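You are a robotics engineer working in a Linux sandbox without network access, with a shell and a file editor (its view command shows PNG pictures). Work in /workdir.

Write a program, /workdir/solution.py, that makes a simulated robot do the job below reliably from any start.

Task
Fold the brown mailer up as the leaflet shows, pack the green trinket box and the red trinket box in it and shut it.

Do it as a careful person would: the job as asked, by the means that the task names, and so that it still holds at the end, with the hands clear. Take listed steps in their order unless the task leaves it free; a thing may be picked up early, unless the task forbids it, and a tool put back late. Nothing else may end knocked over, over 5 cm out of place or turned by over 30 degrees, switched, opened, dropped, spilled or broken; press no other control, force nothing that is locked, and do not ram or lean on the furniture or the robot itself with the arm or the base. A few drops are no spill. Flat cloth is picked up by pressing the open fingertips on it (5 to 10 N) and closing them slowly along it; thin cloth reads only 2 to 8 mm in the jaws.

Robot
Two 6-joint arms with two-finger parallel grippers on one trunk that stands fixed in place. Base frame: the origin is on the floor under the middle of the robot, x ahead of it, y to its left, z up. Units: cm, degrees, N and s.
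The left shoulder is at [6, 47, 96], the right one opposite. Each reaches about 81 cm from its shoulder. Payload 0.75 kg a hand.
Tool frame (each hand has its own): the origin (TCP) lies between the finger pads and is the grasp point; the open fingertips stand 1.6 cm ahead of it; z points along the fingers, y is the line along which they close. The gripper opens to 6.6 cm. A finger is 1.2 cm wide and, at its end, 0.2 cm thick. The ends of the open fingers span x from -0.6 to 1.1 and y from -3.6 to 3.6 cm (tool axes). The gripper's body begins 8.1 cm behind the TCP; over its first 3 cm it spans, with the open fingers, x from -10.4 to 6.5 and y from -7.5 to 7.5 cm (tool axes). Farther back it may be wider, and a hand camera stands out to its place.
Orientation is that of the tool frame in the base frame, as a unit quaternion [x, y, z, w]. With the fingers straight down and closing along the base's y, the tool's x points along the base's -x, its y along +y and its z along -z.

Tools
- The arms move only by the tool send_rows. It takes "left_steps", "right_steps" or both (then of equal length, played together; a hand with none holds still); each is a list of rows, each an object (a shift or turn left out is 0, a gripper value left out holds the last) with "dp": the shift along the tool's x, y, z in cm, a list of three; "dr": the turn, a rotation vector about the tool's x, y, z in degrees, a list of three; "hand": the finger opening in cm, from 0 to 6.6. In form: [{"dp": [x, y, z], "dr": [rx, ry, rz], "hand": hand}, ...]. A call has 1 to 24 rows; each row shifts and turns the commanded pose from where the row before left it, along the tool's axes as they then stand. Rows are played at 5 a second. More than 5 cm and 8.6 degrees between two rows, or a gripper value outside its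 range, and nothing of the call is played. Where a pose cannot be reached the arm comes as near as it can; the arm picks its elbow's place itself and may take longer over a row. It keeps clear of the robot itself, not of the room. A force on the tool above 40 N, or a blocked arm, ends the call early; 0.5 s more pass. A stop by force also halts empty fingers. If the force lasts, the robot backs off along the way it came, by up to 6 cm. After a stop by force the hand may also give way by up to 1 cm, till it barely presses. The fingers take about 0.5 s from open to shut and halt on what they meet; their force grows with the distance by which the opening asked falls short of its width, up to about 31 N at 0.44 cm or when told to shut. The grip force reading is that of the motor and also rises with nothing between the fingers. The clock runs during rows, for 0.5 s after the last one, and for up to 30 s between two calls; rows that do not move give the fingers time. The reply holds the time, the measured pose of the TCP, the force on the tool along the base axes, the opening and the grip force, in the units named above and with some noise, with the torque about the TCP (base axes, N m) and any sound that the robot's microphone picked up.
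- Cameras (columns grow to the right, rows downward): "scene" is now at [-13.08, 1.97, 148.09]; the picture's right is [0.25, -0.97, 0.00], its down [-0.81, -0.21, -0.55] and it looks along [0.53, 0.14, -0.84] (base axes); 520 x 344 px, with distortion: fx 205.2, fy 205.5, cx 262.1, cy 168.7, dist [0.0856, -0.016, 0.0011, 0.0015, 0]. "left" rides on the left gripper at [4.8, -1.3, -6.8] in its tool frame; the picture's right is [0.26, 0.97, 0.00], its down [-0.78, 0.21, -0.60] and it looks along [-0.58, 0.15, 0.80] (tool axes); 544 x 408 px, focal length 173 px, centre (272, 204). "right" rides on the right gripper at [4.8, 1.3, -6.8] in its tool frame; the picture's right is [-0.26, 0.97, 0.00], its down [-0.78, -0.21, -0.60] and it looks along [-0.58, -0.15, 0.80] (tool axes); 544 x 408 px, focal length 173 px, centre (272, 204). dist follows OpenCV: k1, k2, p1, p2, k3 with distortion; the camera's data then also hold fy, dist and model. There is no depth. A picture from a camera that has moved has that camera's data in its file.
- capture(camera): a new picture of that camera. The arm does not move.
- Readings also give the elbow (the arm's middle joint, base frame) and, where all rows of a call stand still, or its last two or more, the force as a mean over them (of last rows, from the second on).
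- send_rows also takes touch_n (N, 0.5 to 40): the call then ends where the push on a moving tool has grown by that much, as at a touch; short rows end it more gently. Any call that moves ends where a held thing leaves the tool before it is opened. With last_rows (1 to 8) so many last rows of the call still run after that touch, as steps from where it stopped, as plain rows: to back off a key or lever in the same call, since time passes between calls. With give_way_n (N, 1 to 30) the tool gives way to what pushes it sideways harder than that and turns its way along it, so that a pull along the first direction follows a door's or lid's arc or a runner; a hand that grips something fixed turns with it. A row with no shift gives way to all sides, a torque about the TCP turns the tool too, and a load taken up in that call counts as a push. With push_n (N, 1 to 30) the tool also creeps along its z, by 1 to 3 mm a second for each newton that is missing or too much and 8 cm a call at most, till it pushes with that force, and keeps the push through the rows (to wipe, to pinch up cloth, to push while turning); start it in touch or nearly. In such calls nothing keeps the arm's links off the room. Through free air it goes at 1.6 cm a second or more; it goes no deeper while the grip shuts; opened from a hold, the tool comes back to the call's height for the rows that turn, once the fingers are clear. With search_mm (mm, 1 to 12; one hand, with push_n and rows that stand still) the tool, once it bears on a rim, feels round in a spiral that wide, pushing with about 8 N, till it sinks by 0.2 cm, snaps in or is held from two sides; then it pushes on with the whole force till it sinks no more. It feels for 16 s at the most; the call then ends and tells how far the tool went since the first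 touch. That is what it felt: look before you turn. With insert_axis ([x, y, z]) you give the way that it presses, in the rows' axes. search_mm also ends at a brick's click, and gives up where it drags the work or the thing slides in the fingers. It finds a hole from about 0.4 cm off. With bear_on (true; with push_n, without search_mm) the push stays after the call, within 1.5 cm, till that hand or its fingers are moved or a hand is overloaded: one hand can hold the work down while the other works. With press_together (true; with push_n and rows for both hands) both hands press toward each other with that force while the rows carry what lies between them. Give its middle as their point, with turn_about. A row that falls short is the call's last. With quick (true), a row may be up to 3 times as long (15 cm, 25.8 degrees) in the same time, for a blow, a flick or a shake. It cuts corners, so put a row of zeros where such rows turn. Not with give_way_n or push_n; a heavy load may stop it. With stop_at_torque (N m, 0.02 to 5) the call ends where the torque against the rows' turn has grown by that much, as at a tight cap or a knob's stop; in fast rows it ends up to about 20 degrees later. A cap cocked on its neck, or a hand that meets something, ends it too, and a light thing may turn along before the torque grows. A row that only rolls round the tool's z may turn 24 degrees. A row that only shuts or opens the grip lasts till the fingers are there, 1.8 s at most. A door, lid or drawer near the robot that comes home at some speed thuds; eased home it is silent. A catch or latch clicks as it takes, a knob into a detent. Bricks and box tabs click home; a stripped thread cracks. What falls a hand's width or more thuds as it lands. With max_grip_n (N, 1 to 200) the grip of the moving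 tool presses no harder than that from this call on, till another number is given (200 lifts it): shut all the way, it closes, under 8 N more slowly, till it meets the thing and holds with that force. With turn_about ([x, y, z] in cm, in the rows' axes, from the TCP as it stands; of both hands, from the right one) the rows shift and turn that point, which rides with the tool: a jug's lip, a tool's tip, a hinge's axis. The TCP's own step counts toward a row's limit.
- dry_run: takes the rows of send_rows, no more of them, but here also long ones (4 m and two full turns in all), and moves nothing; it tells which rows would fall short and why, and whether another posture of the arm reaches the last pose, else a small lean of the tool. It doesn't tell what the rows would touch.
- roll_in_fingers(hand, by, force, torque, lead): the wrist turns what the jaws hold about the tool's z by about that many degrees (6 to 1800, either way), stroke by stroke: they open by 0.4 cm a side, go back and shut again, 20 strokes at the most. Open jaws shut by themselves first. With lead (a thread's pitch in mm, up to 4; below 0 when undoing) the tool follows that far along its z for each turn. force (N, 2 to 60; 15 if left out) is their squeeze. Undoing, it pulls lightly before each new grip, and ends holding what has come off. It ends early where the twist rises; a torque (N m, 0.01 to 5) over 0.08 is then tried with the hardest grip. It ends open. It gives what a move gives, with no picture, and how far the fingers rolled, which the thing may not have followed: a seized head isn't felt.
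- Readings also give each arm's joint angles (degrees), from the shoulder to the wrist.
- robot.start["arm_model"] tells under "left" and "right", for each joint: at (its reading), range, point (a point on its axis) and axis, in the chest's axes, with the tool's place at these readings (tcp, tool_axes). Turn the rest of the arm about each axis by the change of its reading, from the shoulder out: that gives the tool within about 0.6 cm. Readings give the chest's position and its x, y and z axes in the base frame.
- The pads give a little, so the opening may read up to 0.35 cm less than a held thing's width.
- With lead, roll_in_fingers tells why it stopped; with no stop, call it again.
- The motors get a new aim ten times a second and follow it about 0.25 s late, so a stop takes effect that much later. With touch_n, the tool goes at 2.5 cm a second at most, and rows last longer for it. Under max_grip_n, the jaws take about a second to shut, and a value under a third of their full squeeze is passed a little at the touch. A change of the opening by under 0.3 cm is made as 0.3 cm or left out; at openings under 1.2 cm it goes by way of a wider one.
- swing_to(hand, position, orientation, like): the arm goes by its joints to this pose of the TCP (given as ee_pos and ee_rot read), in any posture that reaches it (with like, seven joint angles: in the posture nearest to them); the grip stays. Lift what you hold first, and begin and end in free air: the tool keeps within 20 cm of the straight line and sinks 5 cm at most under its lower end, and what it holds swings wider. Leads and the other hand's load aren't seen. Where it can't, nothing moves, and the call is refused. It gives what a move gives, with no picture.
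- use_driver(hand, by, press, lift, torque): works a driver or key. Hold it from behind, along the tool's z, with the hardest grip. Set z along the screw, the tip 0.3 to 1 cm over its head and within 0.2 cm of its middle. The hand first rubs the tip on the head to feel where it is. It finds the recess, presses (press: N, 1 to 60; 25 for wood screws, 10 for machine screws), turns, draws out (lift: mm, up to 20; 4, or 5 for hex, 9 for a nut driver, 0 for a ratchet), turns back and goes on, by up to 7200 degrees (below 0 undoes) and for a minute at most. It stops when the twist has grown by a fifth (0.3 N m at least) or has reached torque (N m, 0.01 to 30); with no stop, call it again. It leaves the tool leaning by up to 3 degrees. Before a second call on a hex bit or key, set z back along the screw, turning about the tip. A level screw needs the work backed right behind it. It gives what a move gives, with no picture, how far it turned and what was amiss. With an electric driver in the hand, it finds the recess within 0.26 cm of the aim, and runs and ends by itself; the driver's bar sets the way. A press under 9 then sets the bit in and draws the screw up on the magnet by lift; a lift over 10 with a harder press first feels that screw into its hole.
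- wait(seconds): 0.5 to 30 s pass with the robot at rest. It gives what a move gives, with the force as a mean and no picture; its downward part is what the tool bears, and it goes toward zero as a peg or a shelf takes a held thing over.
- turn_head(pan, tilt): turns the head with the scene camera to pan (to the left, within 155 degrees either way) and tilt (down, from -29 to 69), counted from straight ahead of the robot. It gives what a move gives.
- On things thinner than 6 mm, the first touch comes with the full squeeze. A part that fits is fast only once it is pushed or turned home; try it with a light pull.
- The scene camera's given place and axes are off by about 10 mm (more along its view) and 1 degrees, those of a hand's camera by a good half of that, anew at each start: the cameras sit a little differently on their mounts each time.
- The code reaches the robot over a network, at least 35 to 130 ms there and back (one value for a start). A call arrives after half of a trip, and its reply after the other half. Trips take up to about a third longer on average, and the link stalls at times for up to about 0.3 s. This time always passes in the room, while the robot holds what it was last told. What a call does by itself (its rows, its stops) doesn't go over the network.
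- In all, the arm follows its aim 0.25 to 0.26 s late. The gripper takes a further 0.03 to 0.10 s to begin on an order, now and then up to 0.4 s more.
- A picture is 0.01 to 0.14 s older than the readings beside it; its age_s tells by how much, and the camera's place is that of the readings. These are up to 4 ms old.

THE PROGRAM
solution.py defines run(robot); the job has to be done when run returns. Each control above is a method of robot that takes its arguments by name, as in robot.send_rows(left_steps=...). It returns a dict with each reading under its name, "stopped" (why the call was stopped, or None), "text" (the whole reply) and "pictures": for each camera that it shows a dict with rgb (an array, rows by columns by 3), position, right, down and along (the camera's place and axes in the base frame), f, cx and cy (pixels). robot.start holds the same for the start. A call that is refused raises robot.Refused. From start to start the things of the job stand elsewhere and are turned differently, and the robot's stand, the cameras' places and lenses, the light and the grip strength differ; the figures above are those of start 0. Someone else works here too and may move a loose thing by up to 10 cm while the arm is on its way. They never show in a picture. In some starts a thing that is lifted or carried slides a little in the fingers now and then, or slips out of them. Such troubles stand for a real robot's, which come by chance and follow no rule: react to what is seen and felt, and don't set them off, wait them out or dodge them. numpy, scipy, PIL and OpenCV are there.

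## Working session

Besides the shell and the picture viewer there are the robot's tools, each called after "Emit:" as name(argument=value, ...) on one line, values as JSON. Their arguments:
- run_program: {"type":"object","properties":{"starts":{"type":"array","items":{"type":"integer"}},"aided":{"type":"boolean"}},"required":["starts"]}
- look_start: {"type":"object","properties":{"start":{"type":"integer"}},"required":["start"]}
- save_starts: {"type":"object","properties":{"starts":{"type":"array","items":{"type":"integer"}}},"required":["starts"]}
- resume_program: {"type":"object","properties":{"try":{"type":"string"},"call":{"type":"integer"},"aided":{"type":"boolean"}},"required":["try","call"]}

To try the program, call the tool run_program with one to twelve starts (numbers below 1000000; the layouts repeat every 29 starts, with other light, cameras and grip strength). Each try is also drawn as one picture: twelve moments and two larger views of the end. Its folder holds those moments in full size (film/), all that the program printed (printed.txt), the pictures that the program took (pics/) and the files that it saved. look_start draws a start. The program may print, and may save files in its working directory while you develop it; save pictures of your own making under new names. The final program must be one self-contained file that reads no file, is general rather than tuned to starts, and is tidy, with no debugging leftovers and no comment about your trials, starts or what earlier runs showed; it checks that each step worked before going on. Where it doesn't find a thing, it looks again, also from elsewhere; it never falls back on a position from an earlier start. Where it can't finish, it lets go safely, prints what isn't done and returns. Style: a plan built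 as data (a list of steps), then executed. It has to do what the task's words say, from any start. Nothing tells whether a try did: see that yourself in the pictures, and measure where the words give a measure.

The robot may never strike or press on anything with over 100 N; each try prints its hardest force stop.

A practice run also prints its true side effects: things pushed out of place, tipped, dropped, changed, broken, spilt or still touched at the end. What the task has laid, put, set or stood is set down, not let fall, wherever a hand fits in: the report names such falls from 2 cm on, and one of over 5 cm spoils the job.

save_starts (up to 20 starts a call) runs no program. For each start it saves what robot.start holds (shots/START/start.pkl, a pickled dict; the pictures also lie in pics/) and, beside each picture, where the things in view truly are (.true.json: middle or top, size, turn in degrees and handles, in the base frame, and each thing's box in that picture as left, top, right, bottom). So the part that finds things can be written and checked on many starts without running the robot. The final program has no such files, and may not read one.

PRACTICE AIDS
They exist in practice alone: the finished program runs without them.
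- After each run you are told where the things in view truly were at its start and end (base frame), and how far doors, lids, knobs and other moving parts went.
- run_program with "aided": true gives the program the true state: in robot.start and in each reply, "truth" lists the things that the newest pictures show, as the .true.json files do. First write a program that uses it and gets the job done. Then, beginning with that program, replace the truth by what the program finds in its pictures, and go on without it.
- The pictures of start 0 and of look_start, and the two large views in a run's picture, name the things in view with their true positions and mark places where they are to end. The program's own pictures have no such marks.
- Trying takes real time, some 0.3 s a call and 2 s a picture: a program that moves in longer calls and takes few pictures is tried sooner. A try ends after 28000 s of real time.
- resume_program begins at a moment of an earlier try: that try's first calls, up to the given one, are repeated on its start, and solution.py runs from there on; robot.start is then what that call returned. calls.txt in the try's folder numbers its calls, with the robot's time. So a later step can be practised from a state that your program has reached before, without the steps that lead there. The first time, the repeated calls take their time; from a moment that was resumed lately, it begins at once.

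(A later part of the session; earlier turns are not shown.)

```bash
cd /workdir/v2; wc -c *.py; cat base.py kin.py model.py arm.py
```

```text
  7811 arm.py
  1365 base.py
  5375 calib.py
   735 ed.py
 15475 fold.py
  8259 hold.py
  1627 kin.py
   282 lib.py
  6780 lid.py
  2244 main.py
  5198 model.py
  4772 pack.py
 12228 plan.py
 10124 rec.py
  6347 scene.py
  6281 shift.py
  8032 sight.py
  2486 steps.py
   893 t_track.py
  4388 track.py
  2215 util.py
  8059 vision.py
120976 total
import collections
import contextlib
import copy
import functools
import heapq
import itertools
import math
import numpy as np
import cv2
from scipy.spatial.distance import cdist
from scipy.spatial.transform import Rotation as Rot

def unit(v):
    v = np.asarray(v, float); return v / np.linalg.norm(v)
def frame(z, y=None, x=None):
    z = unit(z)
    if y is not None:
        y = unit(np.asarray(y, float) - z * np.dot(y, z)); x = np.cross(y, z)
    else:
        x = unit(np.asarray(x, float) - z * np.dot(x, z)); y = np.cross(z, x)
    return np.column_stack([x, y, z])
def rv(R): return np.degrees(cv2.Rodrigues(np.ascontiguousarray(R))[0].ravel()) if 0 < np.trace(R) < 2.999 else Rot.from_matrix(R).as_rotvec(degrees=True)
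def rot(v): return cv2.Rodrigues(np.radians(np.asarray(v, float)))[0]
def Rz(a): return rot([0, 0, a])
def ortho(M):
    u, _, vt = np.linalg.svd(M); return u @ vt
def sind(a): return math.sin(math.radians(a))
def cosd(a): return math.cos(math.radians(a))
UP = np.array([0, 0, 1.0])
CAM_R = {'left': ortho(np.array([[0.26, 0.97, 0], [-0.78, 0.21, -0.6], [-0.58, 0.15, 0.8]]).T),
         'right': ortho(np.array([[-0.26, 0.97, 0], [-0.78, -0.21, -0.6], [-0.58, -0.15, 0.8]]).T)}
CAM_P = {'left': np.array([4.8, -1.3, -6.8]), 'right': np.array([4.8, 1.3, -6.8])}
SH = {'left': np.array([6, 47, 96.]), 'right': np.array([6, -47, 96.])}

SIGN = {'left': -1.0, 'right': 1.0}
R_TOOL = np.array([[0, 0, 1.], [0, 1, 0], [-1, 0, 0]])
UPPER, BEND, FORE, HAND = 30.594, 11.31, 30.0, 19.97
def _r(ax, a):
    c, s = math.cos(math.radians(a)), math.sin(math.radians(a))
    if ax == 0: return np.array([[1, 0, 0], [0, c, -s], [0, s, c]])
    if ax == 1: return np.array([[c, 0, s], [0, 1, 0], [-s, 0, c]])
    return np.array([[c, -s, 0], [s, c, 0], [0, 0, 1]])
def chain(h, q):
    s = SIGN[h]; A = _r(2, s * q[0]); B = A @ _r(1, q[1] + BEND); C = A @ _r(1, q[1] + q[2] - 90)
    D = C @ _r(0, s * q[3]); E = D @ _r(1, q[4]); F = E @ _r(0, s * q[5])
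    el = SH[h] + UPPER * B[:, 2]; wr = el + FORE * C[:, 0]; p = wr + HAND * E[:, 0]
    axes = np.array([s * A[:, 2], A[:, 1], A[:, 1], s * C[:, 0], D[:, 1], s * E[:, 0]])
    return p, F @ R_TOOL, axes, np.array([SH[h], SH[h], el, wr, wr, wr])
def ik(h, p, R):
    s = SIGN[h]; w = np.asarray(p) - HAND * R[:, 2] - SH[h]; r = math.hypot(w[0], w[1]); d = math.hypot(r, w[2])
    c = (d * d - UPPER ** 2 - FORE ** 2) / (2 * UPPER * FORE)
    if abs(c) > 1: return None
    e = math.acos(c); a = math.atan2(r, w[2]) - math.atan2(FORE * math.sin(e), UPPER + FORE * math.cos(e))
    head = math.degrees(math.atan2(w[1], w[0])); q1 = math.degrees(a) - BEND; q2 = math.degrees(e) + BEND
    W = (_r(2, head) @ _r(1, q1 + q2 - 90)).T @ R @ R_TOOL.T
    return np.array([s * head, q1, q2, s * math.degrees(math.atan2(W[1, 0], -W[2, 0])), math.degrees(math.acos(max(-1, min(1, W[0, 0])))), s * math.degrees(math.atan2(W[0, 1], W[0, 2]))])
def joints(rep, h):
    j = rep[h + '_joint angles']; return np.array(j[:2] + j[3:], float)

TABLE_Z, THICK = 74.0, 0.28
TRINKET, BOARD = np.array([2.2, 3.2, 1.15]), np.array([7.0, 6.0, 0.3])
def _arc(cx, cy, r, a0, a1, n):
    return [(cx + r * math.cos(a), cy + r * math.sin(a)) for a in np.radians(np.linspace(a0, a1, n))]
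def _sym(half):
    return half + [(-x, y) for x, y in half[::-1]]
def _panels():
    P = {'floor': (None, None, None, _sym([(8.33, -5.65), (8.33, 5.65)])),
         'F': ('floor', (0, -5.65), (-1, 0), _sym(_arc(0, -10.97, 1.0, 80, 0, 4) + [(8.05, -10.97), (8.05, -5.65)])),
         'B': ('floor', (0, 5.65), (1, 0), _sym([(8.05, 5.65), (8.05, 10.94)])),
         'L': ('B', (0, 10.94), (1, 0), _sym([(7.22, 10.94), (7.22, 21.91)])),
         'T': ('L', (0, 21.91), (1, 0), _sym([(6.72, 21.91)] + _arc(4.85, 24.83, 1.87, 0, 90, 5)))}
    ear = [(8.0, 5.98), (12.9, 5.98), (13.35, 6.4), (13.35, 9.2), (10.8, 10.6), (8.0, 10.75)]
    tab = [(19.57, 1.9), (19.9, 2.05), (19.9, 3.8), (19.57, 3.95), (19.57, 5.08), (14.3, 5.35)]
    for side, s in (('l', -1), ('r', 1)):
        for name, parent, x, poly in (
                ('fe', 'F', 8.0, [(x, -y) for x, y in ear[::-1]]), ('be', 'B', 8.0, ear),
                ('o', 'floor', 8.33, [(8.33, -5.65), (9.0, -5.8), (13.63, -5.8), (13.63, 5.8), (9.0, 5.8), (8.33, 5.65)]),
                ('t', side + 'o', 13.63, [(13.63, -5.35), (14.3, -5.35), (14.3, 5.35), (13.63, 5.35)]),
                ('i', side + 't', 14.3, [(x, -y) for x, y in tab[::-1]] + tab),
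                ('w', 'L', 7.2, [(7.2, 11.2), (8.3, 11.65), (9.5, 12.6), (10.5, 14.0), (11.6, 15.9), (11.6, 19.85), (7.2, 21.3)])):
            P[side + name] = (parent, (s * x, 0), (0, -s), [(s * u, v) for u, v in poly][::s])
    return P
PANELS = _panels()
NAMES = list(PANELS)
IDX = {n: i for i, n in enumerate(NAMES)}
SLOTS = [[(sx * x, sy * y) for x, y in ((7.47, 1.8), (7.47, 4.2), (7.95, 4.2), (7.95, 1.8))][::sx * sy] for sx in (1, -1) for sy in (1, -1)]
LINEAGE = np.zeros((len(NAMES), len(NAMES)), bool)
for _n in NAMES[1:]:
    LINEAGE[IDX[_n]] = LINEAGE[IDX[PANELS[_n][0]]]; LINEAGE[IDX[_n], IDX[_n]] = True
def _rim(step=0.45):
    pts, out, owner = [], [], []
    for k, poly in [(IDX[n], PANELS[n][3]) for n in NAMES] + [(0, s) for s in SLOTS]:
        for a, b in zip(np.array(poly), np.roll(poly, -1, 0)):
            L = np.linalg.norm(b - a); n = int(L / step)
            for i in range(n if L > 0.5 else 0):
                pts.append(a + (b - a) * (i + 0.5) / n); out.append([(b - a)[1] / L, -(b - a)[0] / L]); owner.append(k)
    pts, out, n = np.array(pts), np.array(out), len(pts)
    face = np.repeat([1.0, -1.0], n)
    return np.c_[np.tile(pts, (2, 1)), face * THICK / 2], np.c_[np.tile(out, (2, 1)), 0 * face], face, np.tile(owner, 2)
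RIM, RIM_OUT, RIM_FACE, RIM_OWNER = _rim()
LABELS = np.full((840, 840), -1, np.int16)
for _k, _poly in [(IDX[n], PANELS[n][3]) for n in NAMES] + [(-1, s) for s in SLOTS]:
    cv2.fillPoly(LABELS, [np.round((np.array(_poly) + [21, 13]) * 20 * 16).astype(np.int32)], _k, shift=4)

class Mailer:
    """Place of the floor panel and the angle of each crease (0 is flat)."""
    def __init__(s, pos, R, ang=None):
        s.pos = np.array(pos, float); s.R = np.array(R, float); s.ang = np.zeros(len(NAMES)) if ang is None else np.array(ang, float); s.known = {}
    def copy(s, **ang):
        m = Mailer(s.pos, s.R, s.ang)
        for n, a in ang.items(): m[n] = a
        return m
    def __getitem__(s, n): return s.ang[IDX[n]]
    def __setitem__(s, n, a): s.ang[IDX[n]] = a
    @property
    def yaw(s): return math.degrees(math.atan2(s.R[1, 0], s.R[0, 0]))
    def memo(s):
        key = (s.pos.tobytes(), s.R.tobytes(), s.ang.tobytes())
        if s.known.get('key') != key: s.known = {'key': key}
        return s.known
    def frames(s):
        """For each panel: its turn and shift from the flat blank, and its crease's axis and a point on that."""
        if 'frames' in s.memo(): return s.known['frames']
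        n = len(NAMES); R = np.zeros((n, 3, 3)); t = np.zeros((n, 3)); ax = np.zeros((n, 3)); pv = np.zeros((n, 3))
        R[0], t[0] = s.R, s.pos
        for k in range(1, n):
            parent, p, a, _ = PANELS[NAMES[k]]; j = IDX[parent]; p = np.array([*p, 0.0]); a = np.array([*a, 0.0])
            R[k] = R[j] @ (_r(0, a[0] * s.ang[k]) if a[0] else _r(1, a[1] * s.ang[k]))
            pv[k] = R[j] @ p + t[j]; t[k] = pv[k] - R[k] @ p; ax[k] = R[j] @ a
        s.known['frames'] = R, t, ax, pv
        return R, t, ax, pv
    def at(s, name, x, y, z=0.0):
        R, t, _, _ = s.frames(); return R[IDX[name]] @ [x, y, z] + t[IDX[name]]
    def axes(s, name): return s.frames()[0][IDX[name]]
    def placed(s, x, y, yaw): return Mailer([x, y, s.pos[2]], Rz(yaw), s.ang)

def cast(frames, eye, rays):
    """Depth and number of the first panel that each ray meets."""
    R, t = frames[:2]; o = np.einsum('kji,kj->ki', R, eye - t); d = np.einsum('kji,nj->kni', R, rays)
    z = -o[:, None, 2] / np.where(abs(d[..., 2]) < 1e-9, 1e-9, d[..., 2])
    u = np.clip((o[:, None, :2] + d[..., :2] * z[..., None] + [21, 13]) * 20 + 0.5, 0, 839).astype(int)
    z = np.where((LABELS[u[..., 1], u[..., 0]] == np.arange(len(R))[:, None]) & (z > 0), z, np.inf)
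    return z.min(0), z.argmin(0)

TIP = np.array([0.38, 0, 1.51])
STIFF = np.radians([75, 275, 235, 52, 190, 25])
class Trouble(Exception):
    """A step can't go on as planned."""
class NoRoom(Trouble):
    """The hands can't do a step where the mailer lies."""
class Slipped(Trouble):
    """What the jaws held has left them."""
class Lost(Exception):
    """The mailer can't be made out in the pictures."""
class Moved(Trouble):
    """A thing isn't where it was seen."""
def jacobian(h, q, point=None):
    p, R, ax, pt = chain(h, q); p = p + R @ TIP if point is None else point
    return np.vstack([np.cross(ax, p - pt).T * math.pi / 180, ax.T])

def wrench(force=None, at=(0, 0, 0), moment=0.0):
    """Force and moment about the point between the fingertips, for a force that acts that far from it."""
    force = np.zeros(3) if force is None else np.asarray(force, float)
    return force if len(force) == 6 else np.r_[force, np.cross(at, force) + moment]

class Arm:
    """One arm. Its poses are true poses of the point between the fingertips."""
    def __init__(s, h):
        s.h = h; s.zero = np.zeros(6); s.base = np.zeros(3); s.tip = TIP.copy(); s.cam_p = CAM_P[h]; s.cam_R = CAM_R[h]
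        s.band = np.array([0.28, 0.7, 0.26, 0.2, 0.18, 0.28]); s.planted = False; s.held = None; s.sag = np.zeros(6); s.side = np.zeros(6); s.load = np.zeros(3)
    def read(s, rep):
        s.raw = np.array(rep[s.h + '_ee_pos'], float), Rot.from_quat(rep[s.h + '_ee_rot']).as_matrix()
        j = joints(rep, s.h); p, R = chain(s.h, j)[:2]; J = jacobian(s.h, j, p)[:3]
        s.q = j + J.T @ np.linalg.solve(J @ J.T + 0.05 * np.eye(3), s.raw[0] - p); s.raw = s.raw[0], chain(s.h, s.q)[1]
        s.opening = rep[s.h + '_opening']; s.force = np.array(rep[s.h + '_ft_force'], float); s.squeeze = rep[s.h + '_grip_force']
    def pose(s, q=None):
        p, R = chain(s.h, (s.q if q is None else q) + s.zero)[:2]; return p + R @ s.tip + s.base, R
    def solve(s, p, R):
        q = ik(s.h, np.asarray(p) - R @ s.tip - s.base, R); return None if q is None else q - s.zero
    def camera(s, q=None):
        p, R = s.pose(q); return p + R @ (s.cam_p - TIP), R @ s.cam_R
    def give(s, q, load):
        return jacobian(s.h, q).T @ (load * np.repeat([180 / math.pi, 1], 3)) / 100 / STIFF
    def aims(s, path, loads):
        """Joint commands that make up for sag and friction and press with the given loads."""
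        out, side, last = [], s.side.copy(), s.q
        for q, load in zip(path, loads):
            side = np.clip(side + (q - last) / 0.08, -1, 1) * (not s.planted); last, s.load = q, wrench(load)
            out.append(q + s.give(q, s.load) + s.sag + s.band * side)
        s.side, s.goal = side, last
        return out

class Rig:
    """The robot, seen as two calibrated arms."""
    def __init__(s, robot):
        s.robot = robot; s.clicks = 0; s.head = None; s.left, s.right = s.arms = Arm('left'), Arm('right'); s.take(robot.start)
        for a in s.arms: s.sync(a)
    def other(s, a): return s.arms[a is s.left]
    def take(s, rep):
        s.clicks += sum(line.count('click') for line in rep.get('text', '').splitlines() if 'heard' in line)
        if 'left_ee_pos' in rep:
            for a in s.arms: a.read(rep)
        record(s, rep)
        return rep
    def sync(s, a):
        a.cmd, a.goal, a.side, a.load = a.raw, a.q.copy(), np.zeros(6), np.zeros(3)
    def swing(s, a, q):
        p, R = chain(a.h, q)[:2]
        s.take(s.robot.swing_to(hand=a.h, position=p.tolist(), orientation=Rot.from_matrix(R).as_quat().tolist(), like=[q[0], q[1], 0, *q[2:]]))
        s.sync(a); a.cmd, a.goal = (p, R), np.array(q, float)
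    def play(s, plans, **options):
        """plans: {arm: [(joints, opening or None, load)]}, one entry for each row."""
        n = max(len(p) for p in plans.values())
        plans = {a: p + [(p[-1][0], None, p[-1][2])] * (n - len(p)) for a, p in plans.items()}
        aims = {a: [chain(a.h, q)[:2] for q in a.aims([r[0] for r in p], [r[2] for r in p])] for a, p in plans.items()}
        script = []
        for i in range(n):
            gaps = {a: (aims[a][i][0] - a.cmd[0], rv(aims[a][i][1] @ a.cmd[1].T)) for a in plans}
            parts = math.ceil(max(max(np.linalg.norm(d) / 4.9, np.linalg.norm(w) / 8.4, 0.1) for d, w in gaps.values()))
            for _ in range(parts):
                script.append({})
                for a, (d, w) in gaps.items():
                    pos, R = a.cmd; a.cmd = pos + d / parts, rot(w / parts) @ R
                    script[-1][a] = row = {'dp': (R.T @ d / parts).tolist(), 'dr': (R.T @ w / parts).tolist()}
                    if plans[a][i][1] is not None: row['hand'] = float(np.clip(plans[a][i][1], 0, 6.6))
            for a in plans: a.cmd = aims[a][i]
        for i in range(0, len(script), 24):
            steps = {a.h + '_steps': [row[a] for row in script[i:i + 24]] for a in plans}
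            rep = s.take(s.robot.send_rows(**steps, **options))
            short = [a for a in plans if any(k.startswith(a.h + ' hand out of reach') for k in rep)]
            if rep['stopped'] or short:
                log('STOP', rep['stopped'], [v for k, v in rep.items() if 'out of reach' in k])
                for a in s.arms if rep['stopped'] else short: s.sync(a)
                raise (Slipped if 'held thing left' in str(rep['stopped']) else Trouble)(rep['stopped'] or 'a pose is out of reach')
    def rows(s, a, marks, speed=3.5, turn=6.0, straight=True):
        """Rows through the marks (position, axes[, opening[, load]]), straight or by the joints."""
        out, q0, load0 = [], a.goal, wrench(a.load)
        for mark in marks:
            p, R, opening, load = (*mark, None, None)[:4]; load = wrench(load)
            q1 = a.solve(p, R); p0, R0 = a.pose(q0); w = rv(R @ R0.T)
            if q1 is None: raise Trouble('a pose is out of reach')
            if straight:
                n = max(1, math.ceil(max(np.linalg.norm(p - p0) / speed, np.linalg.norm(w) / turn, np.linalg.norm((load - load0)[:3]) / 4) - 1e-6))
                path = [a.solve(p0 + (p - p0) * t, rot(w * t) @ R0) for t in np.arange(1, n + 1) / n]
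                if any(q is None for q in path): raise Trouble('a path is out of reach')
            else:
                path = s.blend(a, q0, q1, speed, turn); n = len(path)
            out += [(q, opening if i == 0 else None, load0 + (load - load0) * (i + 1) / n) for i, q in enumerate(path)]
            q0, load0 = q1, load
        return out
    def blend(s, a, q0, q1, speed=3.5, turn=6.0):
        poses = [a.pose(q0 + (q1 - q0) * t) for t in np.linspace(0, 1, 9)]
        n = max(1, math.ceil(8 * max(max(np.linalg.norm(u[0] - v[0]) / speed, np.linalg.norm(rv(u[1].T @ v[1])) / turn) for u, v in zip(poses, poses[1:]))))
        return [q0 + (q1 - q0) * (i + 1) / n for i in range(n)]
    def move(s, a, marks, speed=3.5, turn=6.0, straight=True, **options):
        a.planted = False
        s.play({a: s.rows(a, marks, speed, turn, straight)}, **options)
    def settle(s, a, tol=0.1, tries=4):
        """In free air: bring the tool to its goal, and learn how the arm sags here."""
        for _ in range(tries):
            miss = a.goal - a.q; off = jacobian(a.h, a.q) @ miss
            if np.linalg.norm(off[:3]) < tol and np.linalg.norm(off[3:]) < 1.0: return
            a.sag = a.sag + 0.7 * miss; s.play({a: [(a.goal, None, np.zeros(3))]})
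    def press(s, a, load, opening=None, **options):
        """Bear with this load on what the fingers touch now."""
        a.goal, a.planted = a.q.copy(), True
        s.play({a: s.rows(a, [(*a.pose(), opening, load)])}, **options)
    def grip(s, a, opening, **options):
        s.play({a: [(a.goal, opening, a.load), (a.goal, None, a.load)]}, **options)
    def picture(s, name): return s.take(s.robot.capture(camera=name))['pictures'][name]
```

```bash
cd /workdir/v2; cat plan.py hold.py
```

```text
LIMITS = np.array([[-170, 170], [-100, 68], [10, 170], [-171, 171], [12, 122], [-171, 171]])
def _skin():
    g = np.mgrid[-20:20:0.9, -11:27:0.9].reshape(2, -1).T; k = LABELS[((g[:, 1] + 13) * 20).astype(int), ((g[:, 0] + 21) * 20).astype(int)]
    half = len(RIM) // 2
    return np.vstack([np.c_[g, 0 * k][k >= 0], RIM[:half] * [1, 1, 0]]), np.r_[k[k >= 0], RIM_OWNER[:half]]
SKIN, SKIN_OWNER = _skin()
def skin(m):
    R, t = m.frames()[:2]; return np.einsum('nij,nj->ni', R[SKIN_OWNER], SKIN) + t[SKIN_OWNER]
BODY = np.array([[-0.5, 0, -10.35, 1.8, 7.5, 1.1], [-5.3, 0, -13.1, 5.9, 2.3, 2.2], [3.4, 0, -9.9, 2.6, 2.4, 1.0], [-1, 0, -20, 3.4, 3.8, 5.0]])
BODY_POINTS = np.vstack([b[:3] + b[3:] * np.stack(np.meshgrid(*[np.linspace(-1, 1, int(h / 1.6) + 2) for h in b[3:]]), -1).reshape(-1, 3) for b in BODY])
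@functools.lru_cache(None)
def finger_points(opening, step=0.25):
    s = np.r_[np.arange(-0.1, 3, step), np.arange(3, 7.6, 2 * step)]
    return np.vstack([np.c_[x, b * (opening / 2 + y), -s] for x in (np.minimum(0.5 + 0.26 * s, 2.2), -np.minimum(0.5 + 0.4 * s, 3.0)) for b in (1, -1) for y in (0.095 * s, np.minimum(0.22 + 0.43 * s, 2.5))])
def hand_gaps(X, opening):
    """Distances of points (in the tool's axes, from between the fingertips) to the fingers and to the hand's body."""
    u, s, big = abs(X[:, 1]) - opening / 2, -X[:, 2], np.maximum; t = np.minimum(s, 6.3); x = abs(X[:, 0] + 0.07 * t) - 0.5 - 0.33 * t
    finger = big(big(big(0.095 * s - u, (u - 0.22 - 0.43 * s) * 0.92), big(u - 2.5, x * 0.95)), big(-0.1 - s, s - 9.3))
    return finger, functools.reduce(np.minimum, [box_gap(X - b[:3], b[3:]) for b in BODY])
def box_gap(X, half):
    d = abs(X) - half; return np.maximum(np.maximum(d[:, 0], d[:, 1]), d[:, 2])
class Posture:
    """The room that an arm takes up: points of its fingers, of its hand's body and of its forearm's middle line."""
    def __init__(s, a, q, opening):
        p, s.R, _, pivots = chain(a.h, q + a.zero); s.p = p + s.R @ a.tip + a.base; s.q, s.opening, s.held = q, opening, a.held
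        s.fingers = s.p + finger_points(round(opening, 1), 0.5) @ s.R.T; s.body = s.p + BODY_POINTS @ s.R.T
        s.forearm = pivots[2] + (pivots[3] - pivots[2]) * np.linspace(0, 1, 13)[:, None]
    def near(s, X):
        """Which of the points are near the hand, and their distances to its fingers and to its body."""
        X = (X - s.p) @ s.R; close = box_gap(X - [-2, 0, -12], np.array([14.5, 13.5, 17])) < 0
        return close, *hand_gaps(X[close], s.opening)
    def apart(s, taken, least=-np.inf):
        """By how much the arm is clearer than it has to be of the room that the other one takes."""
        hand, forearm = taken; _, fingers, body = s.near(hand); gap = min(body.min(initial=9) - 1.7, fingers.min(initial=9) - 1.0)
        if gap < least: return gap
        return min(gap, np.min(hand_gaps((forearm - s.p) @ s.R, s.opening)) - 6.0, cdist(np.vstack(taken), s.forearm[4::2]).min() - 6.0)
def thinned(X, size): return X[np.unique(np.round(X / size), axis=0, return_index=True)[1]]
def sweep(postures):
    """The room that an arm takes up in several postures: points of the hand and of the forearm."""
    return thinned(np.vstack([x for p in postures for x in (p.fingers, p.body)]), 1.2), thinned(np.vstack([p.forearm for p in postures]), 2.0)
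def standing(a): return sweep([Posture(a, a.q, a.opening)])

class World:
    """The mailer, the table's edge, and the other things as boxes (centre, axes, half size)."""
    def __init__(s, m):
        s.m = m; s.edge = None; s.seated = set(); s.packed = set(); s.stage = None; s.tries = collections.Counter(); s.things = {'platform': (np.array([0, 0, 74.0]), np.eye(3), np.array([18.8, 70, 9.3]))}
    def having(s, m):
        other = copy.copy(s); other.m = m; return other
    def gaps(s, posture, cloud, touch):
        fingers, body = posture.fingers, posture.body
        yield min(body[:, 2].min() - TABLE_Z - 1.2, 9 if 'table' in touch else fingers[:, 2].min() - TABLE_Z - 0.2)
        close, finger_gap, body_gap = posture.near(cloud[0]); allowed = np.array([n in touch for n in NAMES])
        yield min(body_gap.min(initial=9) - 0.7, finger_gap[~allowed[cloud[1][close]]].min(initial=9) - 0.4)
        for name, (centre, axes, half) in s.things.items():
            yield min(box_gap((body - centre) @ axes, half).min() - 1.0, box_gap((posture.forearm - centre) @ axes, half).min() - 5.0,
                      9 if name in touch else box_gap((fingers - centre) @ axes, half).min() - 0.6)
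        if posture.held:
            centre, axes, half = posture.held; yield min(box_gap(((cloud[0] - posture.p) @ posture.R - centre) @ axes, half).min(), posture.p[2] - TABLE_Z - 4.0) - 0.5
    def room(s, posture, cloud=None, touch=(), other=None, least=-np.inf):
        """By how much the arm is clearer than it has to be. touch: what the fingers may meet."""
        room = posture.apart(other, least) if other else 9.0
        for gap in s.gaps(posture, cloud or cloud_of(s.m), touch):
            if room < least: break
            room = min(room, gap)
        return room

class Mark:
    """A pose on a stroke, with the mailer's shape there, what the fingers may touch and how they push. alone: the other hand isn't there yet."""
    def __init__(s, p, R, opening, m, touch=(), load=None, alone=False):
        s.p, s.R, s.opening, s.m, s.touch, s.load, s.alone = p, R, opening, m, touch, np.zeros(3) if load is None else load, alone
    def __iter__(s): return iter((s.p, s.R, s.opening, s.load))
def cloud_of(m):
    """Points all over the mailer, and the panel that each belongs to."""
    if isinstance(m, tuple): return m
    if 'cloud' not in m.memo(): m.known['cloud'] = skin(m), SKIN_OWNER
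    return m.known['cloud']
def joined(shapes):
    X, owner = map(np.concatenate, zip(*map(cloud_of, shapes))); ix = np.unique(np.c_[np.round(X / 0.6), owner], axis=0, return_index=True)[1]
    return X[ix], owner[ix]
def strain(q):
    """How awkward a posture is: stretched, near a joint's stop or near the wrist's dead point."""
    return (max(0, 45 - q[2]) / 20) ** 2 + (max(0, 30 - q[4]) / 14) ** 2 + (max(0, q[1] - 58) / 9) ** 2 + (max(0, abs(q[5]) - 140) / 40) ** 2 + (max(0, q[2] - 140) / 15) ** 2
def allowed(q, slack=0.0): return q is not None and (q > LIMITS[:, 0] - slack).all() and (q < LIMITS[:, 1] + slack).all()
def reach_cost(a, p, R):
    q = a.solve(p, R); return strain(q) if allowed(q, 6) else np.inf
def tightness(gap): return 2.5 * max(0, 1 - gap) ** 2

class Stroke:
    """A way for one arm through some marks. It may come with the stroke by which the other arm holds the mailer."""
    def __init__(s, arm, marks, postures, cost, gap):
        s.arm, s.marks, s.postures, s.cost, s.gap, s.hold = arm, marks, postures, cost, gap, None
    def taken(s): return sweep([p for p, k in zip(s.postures, s.marks) if not k.alone])
def joints_for(a, marks):
    out = []
    for k in marks:
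        q = a.solve(k.p, k.R)
        if not allowed(q) or (out and abs(q - out[-1]).max() > 100): return None
        out.append(q)
    return out
def strokes(w, options, other=None, least=-0.25, limit=9.0):
    """The strokes that are within reach and clear, cheapest first. options: (cost, arm, function that gives the marks, the strain in that cost)."""
    ready = []
    for n, (cost, a, make, counted) in enumerate(sorted(options, key=lambda option: option[0])):
        while ready and ready[0][0] <= cost: yield heapq.heappop(ready)[2]
        if cost > limit: break
        marks = make(); joints = joints_for(a, marks)
        if joints is None: continue
        cost += max(map(strain, joints)) - counted; gap, postures = 1.0, []
        for k, q in list(zip(marks, joints))[::-1]:
            postures.insert(0, Posture(a, q, k.opening)); gap = min(gap, w.room(postures[0], cloud_of(k.m), k.touch, None if k.alone else other, least))
            if gap < least: break
        else:
            cost += tightness(gap); heapq.heappush(ready, (cost, n, Stroke(a, marks, postures, cost, gap)))
    yield from (stroke for cost, _, stroke in sorted(ready) if cost <= limit)
def choose(w, options, **limits):
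    for stroke in strokes(w, options, **limits): return stroke
    raise NoRoom('there is no room for the hand')
def choose_beside(rig, w, a, options):
    """The stroke for one hand while the other one stays where it is."""
    return choose(w, [o for o in options if o[1] is a], other=standing(rig.other(a)), least=-0.9, limit=16)
def choose_pair(rig, w, options, holders, in_step=False, least=-0.25):
    """A stroke for one hand, and one by which the other hand holds the mailer. holders(arm, stroke) gives the options for that."""
    best, cost, pools = None, 12.0, {}
    for stroke in itertools.islice(strokes(w, options, limit=8), 30):
        if stroke.cost + 0.3 > cost: break
        b = rig.other(stroke.arm)
        if b not in pools: pools[b] = itertools.tee(itertools.islice(strokes(w, holders(b, stroke), limit=5), 200), 1)[0]
        for hold in copy.copy(pools[b]):
            if stroke.cost + hold.cost > cost - 0.1: break
            gap = 1.0
            for i, (k, posture) in enumerate(zip(hold.marks[::-1], hold.postures[::-1])):
                if gap > least and not k.alone: gap = min(gap, posture.apart(sweep([stroke.postures[-1 - i]]) if in_step else stroke.taken, least))
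            total = stroke.cost + hold.cost + tightness(gap - least - 0.25)
            if gap > least and total < cost: best, stroke.hold, cost = stroke, hold, total
    if best is None: raise NoRoom('there is no room for both hands')
    best.cost = cost
    return best
@functools.lru_cache(None)
def attitudes(leans, turn, around=30):
    """Tool axes that point down with these leans, in all directions and spun about the fingers."""
    return [(lean, rot(lean * np.array([cosd(az), sind(az), 0])) @ np.diag([-1.0, 1, -1]) @ Rz(spin))
            for lean in leans for az in range(0, 360 if lean else 1, around) for spin in range(0, 360, turn)]

def raised(a, q, height, radius=99.0):
    """The posture with the fingertips at least that high, and the wrist no farther out than radius."""
    p, R = a.pose(q); p = p + max(0, TABLE_Z + height - p[2]) * UP; wrist = p - R[:, 2] * (HAND + 1.5) - SH[a.h]
    r = math.hypot(*wrist[:2]); p[:2] -= wrist[:2] / r * max(0, r - min(radius, math.sqrt(max(58.5 ** 2 - wrist[2] ** 2, 100))))
    up = a.solve(p, R)
    return up if allowed(up, 2) and abs(up - q).max() < 110 else q
def route(w, a, q1, opening, other, margin):
    """Postures that lead from the arm's goal to q1 through free air."""
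    q0, best = a.goal, (-np.inf, None)
    room = lambda q: min(w.room(Posture(a, q, o), other=other) for o in {round(opening, 1), round(a.opening, 1)})
    ends = [(a.pose(q)[0], room(q)) for q in (q0, q1)]
    for h0, h1, radius in [(0, 0, 99)] + [(h, k, r) for r in (99, 40, 28) for h, k in ((10, 10), (17, 17), (26, 0), (0, 26), (26, 26), (32, 32))]:
        via = [q0, raised(a, q0, h0), raised(a, q0, h0, radius), raised(a, q1, h1, radius), raised(a, q1, h1), q1]; worst = np.inf
        for u, v in zip(via, via[1:]):
            n = int(abs((v - u) * [1, 1, 0.9, 0.4, 0.45, 0.25]).max() / 1.6)
            for t in np.arange(1, n + 1) / max(n, 1):
                if worst < best[0]: break
                q = u + (v - u) * t; p = a.pose(q)[0]
                worst = min(worst, room(q) - min([margin] + [gap - 0.3 + 0.2 * np.linalg.norm(p - end) for end, gap in ends]))
        if worst > best[0]: best = worst, [v for u, v in zip(via, via[1:]) if abs(v - u).max() > 0.01]
        if worst >= 0: break
    if best[0] < 0.1 - margin: raise Trouble('there is no free way for the %s arm' % a.h)
    return best[1]
def travel(rig, w, a, q1, opening=None, margin=1.5):
    """Take the arm through free air to the posture q1."""
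    rows, q0 = [], a.goal; a.planted = False
    for q in route(w, a, q1, a.opening if opening is None else opening, standing(rig.other(a)), margin):
        rows += [(v, None, np.zeros(3)) for v in rig.blend(a, q0, q)]; q0 = q
    rows += [(q1, None, np.zeros(3))]; rows[len(rows) // 2] = (rows[len(rows) // 2][0], opening, np.zeros(3))
    rig.play({a: rows})

CREASE = {'F': 16.1, 'B': 16.1, 'L': 14.4, 'T': 13.4, 'e': 4.8, 'o': 11.3, 't': 10.7, 'i': 10.7, 'w': 10.1}
def hand_of(name): return -1 if name[0] == 'l' else 1
def springs_to(angle): return max(0.0, 0.58 * (angle - 13))
def moment(name, angle, rest):
    """What it takes (N cm) to bend a crease to that angle from where it rests."""
    peak = 15 + max(rest, 0) / 0.58
    return CREASE[name[-1]] * (1.4 + 0.002 * angle) * min(1.0, max(0.0, angle - rest) / (peak - rest))
def bending_force(m, shape, names, point, helped=0.0, softness=1.0):
    """The force at a point that holds these creases of the mailer in that shape."""
    _, _, axes, pivots = shape.frames(); levers = np.array([np.cross(axes[IDX[n]], point - pivots[IDX[n]]) for n in names])
    need = np.array([moment(n, shape[n], m[n]) for n in names]) - helped
    return np.linalg.solve(levers.T @ levers + softness * np.eye(3), levers.T @ need)
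def lowest(R, opening):
    """The height of the fingers' lowest point, from between the fingertips."""
    return (finger_points(opening) @ R[2]).min()
def bearing(shape, panel, x, y, R, opening=0.0, finger=0):
    """Where the hand is when a finger bears on the panel's outer face at (x, y)."""
    A, t = (v[IDX[panel]] for v in shape.frames()[:2]); p = A @ [x, y, 0] + t - R[:, 1] * finger * opening / 2
    P = finger_points(round(opening, 1)); P = (p + P[P[:, 1] * finger >= 0] @ R.T - t) @ A
    u = np.clip((P[:, :2] + [21, 13]) * 20, 0, 839).astype(int); on = LABELS[u[:, 1], u[:, 0]] == IDX[panel]
    return p - A[:, 2] * (P[on, 2].max(initial=0) + THICK / 2)
def option(cost, a, make, *values, counted=0.0): return cost + counted, a, functools.partial(make, *values), counted

def finger_holds(a, m, cloud, spots):
    """The shut fingers bear on the floor, or on the top of a finished side wall. spots: (cost, x, y)."""
    def make(p, R, touch):
        p = p - lowest(R, 0) * UP
        return [Mark(p + 2.5 * UP - 0.5 * R[:, 2], R, 0, m, alone=True), Mark(p, R, 0, cloud, touch)]
    for cost, x, y in spots:
        on_wall = abs(x) > 7.5; p = m.at('floor', x, y, 5.55 if on_wall else THICK / 2)
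        touch = [n for n in NAMES if n[0] == 'lr'[x > 0] and n[1] != 'w'] if on_wall else ('floor', 'B', 'table')
        for lean, R in attitudes((0, 14, 28), 180) if on_wall else attitudes((0, 14, 28, 42), 45):
            R = m.R @ R; effort = reach_cost(a, p, R)
            if effort < 3: yield option(cost + (lean / (30 if on_wall else 45)) ** 2, a, make, p, R, touch, counted=effort)
def wall_holds(a, m, cloud, spots):
    """The jaws take the front wall from above and press it down. spots: (cost, x)."""
    upright = m.copy(F=max(m['F'], 87))
    def make(x, R):
        p = m.at('F', x, -9.0)
        return [Mark(p - 4 * R[:, 2], R, 2.6, m, alone=True), Mark(p, R, 2.6, m, ('F',), alone=True), Mark(upright.at('F', x, -9.0), R, 0.3, cloud, ('F',))]
    for (cost, x), side, out, flip in itertools.product(spots, (0, 15, -15, 30, -30, 42, -42), (0, 10), (1, -1)):
        yield option(cost + (side / 40) ** 2 + out / 30, a, make, x, m.R @ rot([out, 0, 0]) @ rot([0, side, 0]) @ frame(-UP, y=[0, flip, 0]))
def holds(m, floor=(), wall=()):
    def options(a, stroke):
        cloud = joined([k.m for k in stroke.marks]); return [*finger_holds(a, m, cloud, floor), *wall_holds(a, m, cloud, wall)]
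    return options

def stand_by(rig, w, a, margin=1.5):
    p = np.array([30, 3 - 39 * SIGN[a.h], 105.0]); travel(rig, w, a, a.solve(p, stance(a.h, p, 5, 0, 0)), margin=margin)
def stance(h, p, lean, swing, spin):
    """Tool axes at p: leaning away from the shoulder, swung to the left of that, and spun about the fingers."""
    d = np.asarray(p) - SH[h]
    return Rz(math.degrees(math.atan2(d[1], d[0]))) @ rot([swing, -lean, 0]) @ np.diag([-1.0, 1, -1]) @ Rz(spin)
def approach(rig, w, stroke):
    """Bring the hand to the start of its stroke."""
    a = stroke.arm; travel(rig, w, a, stroke.postures[0].q, stroke.marks[0].opening); rig.settle(a, 0.15)
def begin(rig, w, stroke):
    """Take the other arm away if it is in the way, go to the start and see that the mailer hasn't moved meanwhile."""
    b = rig.other(stroke.arm)
    if Posture(b, b.q, b.opening).apart(sweep(stroke.postures)) < 2.5: stand_by(rig, w, b)
    approach(rig, w, stroke); check_still(rig, w)
def bear_down(rig, a, force):
    load = force
    for _ in range(3):
        rig.press(a, -load * UP)
        if abs(a.force[2] - force) < 3: break
        load = min(force + 10, load + 0.8 * (force - a.force[2]))
def take(rig, a, mark):
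    """Go in with open jaws and shut them."""
    rig.move(a, [mark], speed=1.2); rig.settle(a); rig.grip(a, 0, max_grip_n=200)
def hold_down(rig, w, hold, force):
    a, last = hold.arm, hold.marks[-1]; begin(rig, w, hold)
    if len(hold.marks) == 2: rig.move(a, [(last.p + 0.7 * UP, last.R)], speed=0.8)
    else: take(rig, a, hold.marks[1])
    rig.move(a, [(last.p, last.R, None, -6 * UP)], speed=0.4); bear_down(rig, a, force); trace(rig, a, 'hold')
def withdraw(rig, a, *shifts):
    """Stop pushing, then shift the hand."""
    p, R = a.pose(); a.goal = a.q.copy(); rig.move(a, [(p + shift, R) for shift in (0, *shifts)], speed=1.5)
def release(rig, a, opening, distance):
    """Open the jaws where they are and draw them back."""
    a.goal = a.q.copy(); rig.move(a, [(*a.pose(), opening)]); rig.grip(a, opening); withdraw(rig, a, -distance * a.pose()[1][:, 2])
def let_go(rig, hold):
    if len(hold.marks) == 2: withdraw(rig, hold.arm, 3 * UP)
    else: release(rig, hold.arm, 2.6, np.linalg.norm(hold.marks[0].p - hold.marks[1].p) + 0.5)
def beside(rig, w, stroke, options):
    """With the mailer held: see where it lies now, fit the stroke to that and go to its start."""
    glance(rig, w); stroke = choose_beside(rig, w, stroke.arm, options(w.m)); describe(w, stroke); approach(rig, w, stroke)
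    return stroke.marks

def between(a, marks):
    """Steps through the marks, with the jaws moving a little at a time."""
    steps = []
    for k in marks:
        p, R, opening, load = steps[-1] if steps else (*a.pose(a.goal), a.opening, wrench(a.load)); turn = rv(k.R @ R.T)
        n = 0 if k.opening is None else math.ceil(abs(k.opening - opening) / 0.6 - 0.3)
        steps += [(p + (k.p - p) * t, rot(turn * t) @ R, opening + (k.opening - opening) * t, load + (wrench(k.load) - load) * t) for t in np.arange(1, n) / max(n, 1)]
        steps.append((k.p, k.R, k.opening, wrench(k.load)))
    return steps
def braced(b, load):
    """A row in which the holding arm leans against the other one's push."""
    return b.goal, None, np.r_[-0.6 * load[:2], b.load[2]]
def stretched(rows, n): return [rows[((i + 1) * len(rows) - 1) // n] for i in range(n)]
def pushing(mark, load): return Mark(mark.p, mark.R, mark.opening, mark.m, load=load)
def gripping(marks): return [Mark(k.p, k.R, None, k.m, load=k.load) for k in marks]
def follow(rig, a, marks, most, extra=(0, 0, 0), holder=None, holder_marks=None, **options):
    """Go through the marks; where the hand lags, it pushes harder, by up to most newtons. Returns that extra force."""
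    a.planted = False
    for i, k in enumerate(marks):
        plans = {a: rig.rows(a, between(a, [pushing(k, wrench(k.load) + wrench(extra))]), 0.8)}
        if holder_marks: plans[holder] = stretched(rig.rows(holder, [holder_marks[i]], 0.3), len(plans[a]))
        elif holder: plans[holder] = [braced(holder, load) for _, _, load in plans[a]]
        rig.play(plans, **options); trace(rig, a, 'f x[%s]' % fmt(np.array(extra) @ WORLD[0].m.R, 0), k is marks[-1]); lag = k.p - a.pose()[0]
        if np.linalg.norm(lag) > 3.5: raise Trouble('the %s hand is held up' % a.h)
        J = jacobian(a.h, a.q)[:3] * 180 / math.pi; soft = J @ (J.T / np.degrees(STIFF)[:, None]) / 100
        extra = extra + 0.6 * np.linalg.solve(soft + 0.05 * np.eye(3), lag); extra *= min(1, most / (np.linalg.norm(extra) + 1e-9))
    return extra
def ease_back(rig, a, marks, holder):
    """Go back through the marks with a fading push, so that the flap doesn't snap."""
    rows = rig.rows(a, between(a, [pushing(k, k.load * ramp(-i, 1 - len(marks), 1)) for i, k in enumerate(marks[::-1])]), 1.5)
    rig.play({a: rows, holder: [braced(holder, load) for _, _, load in rows]})
```

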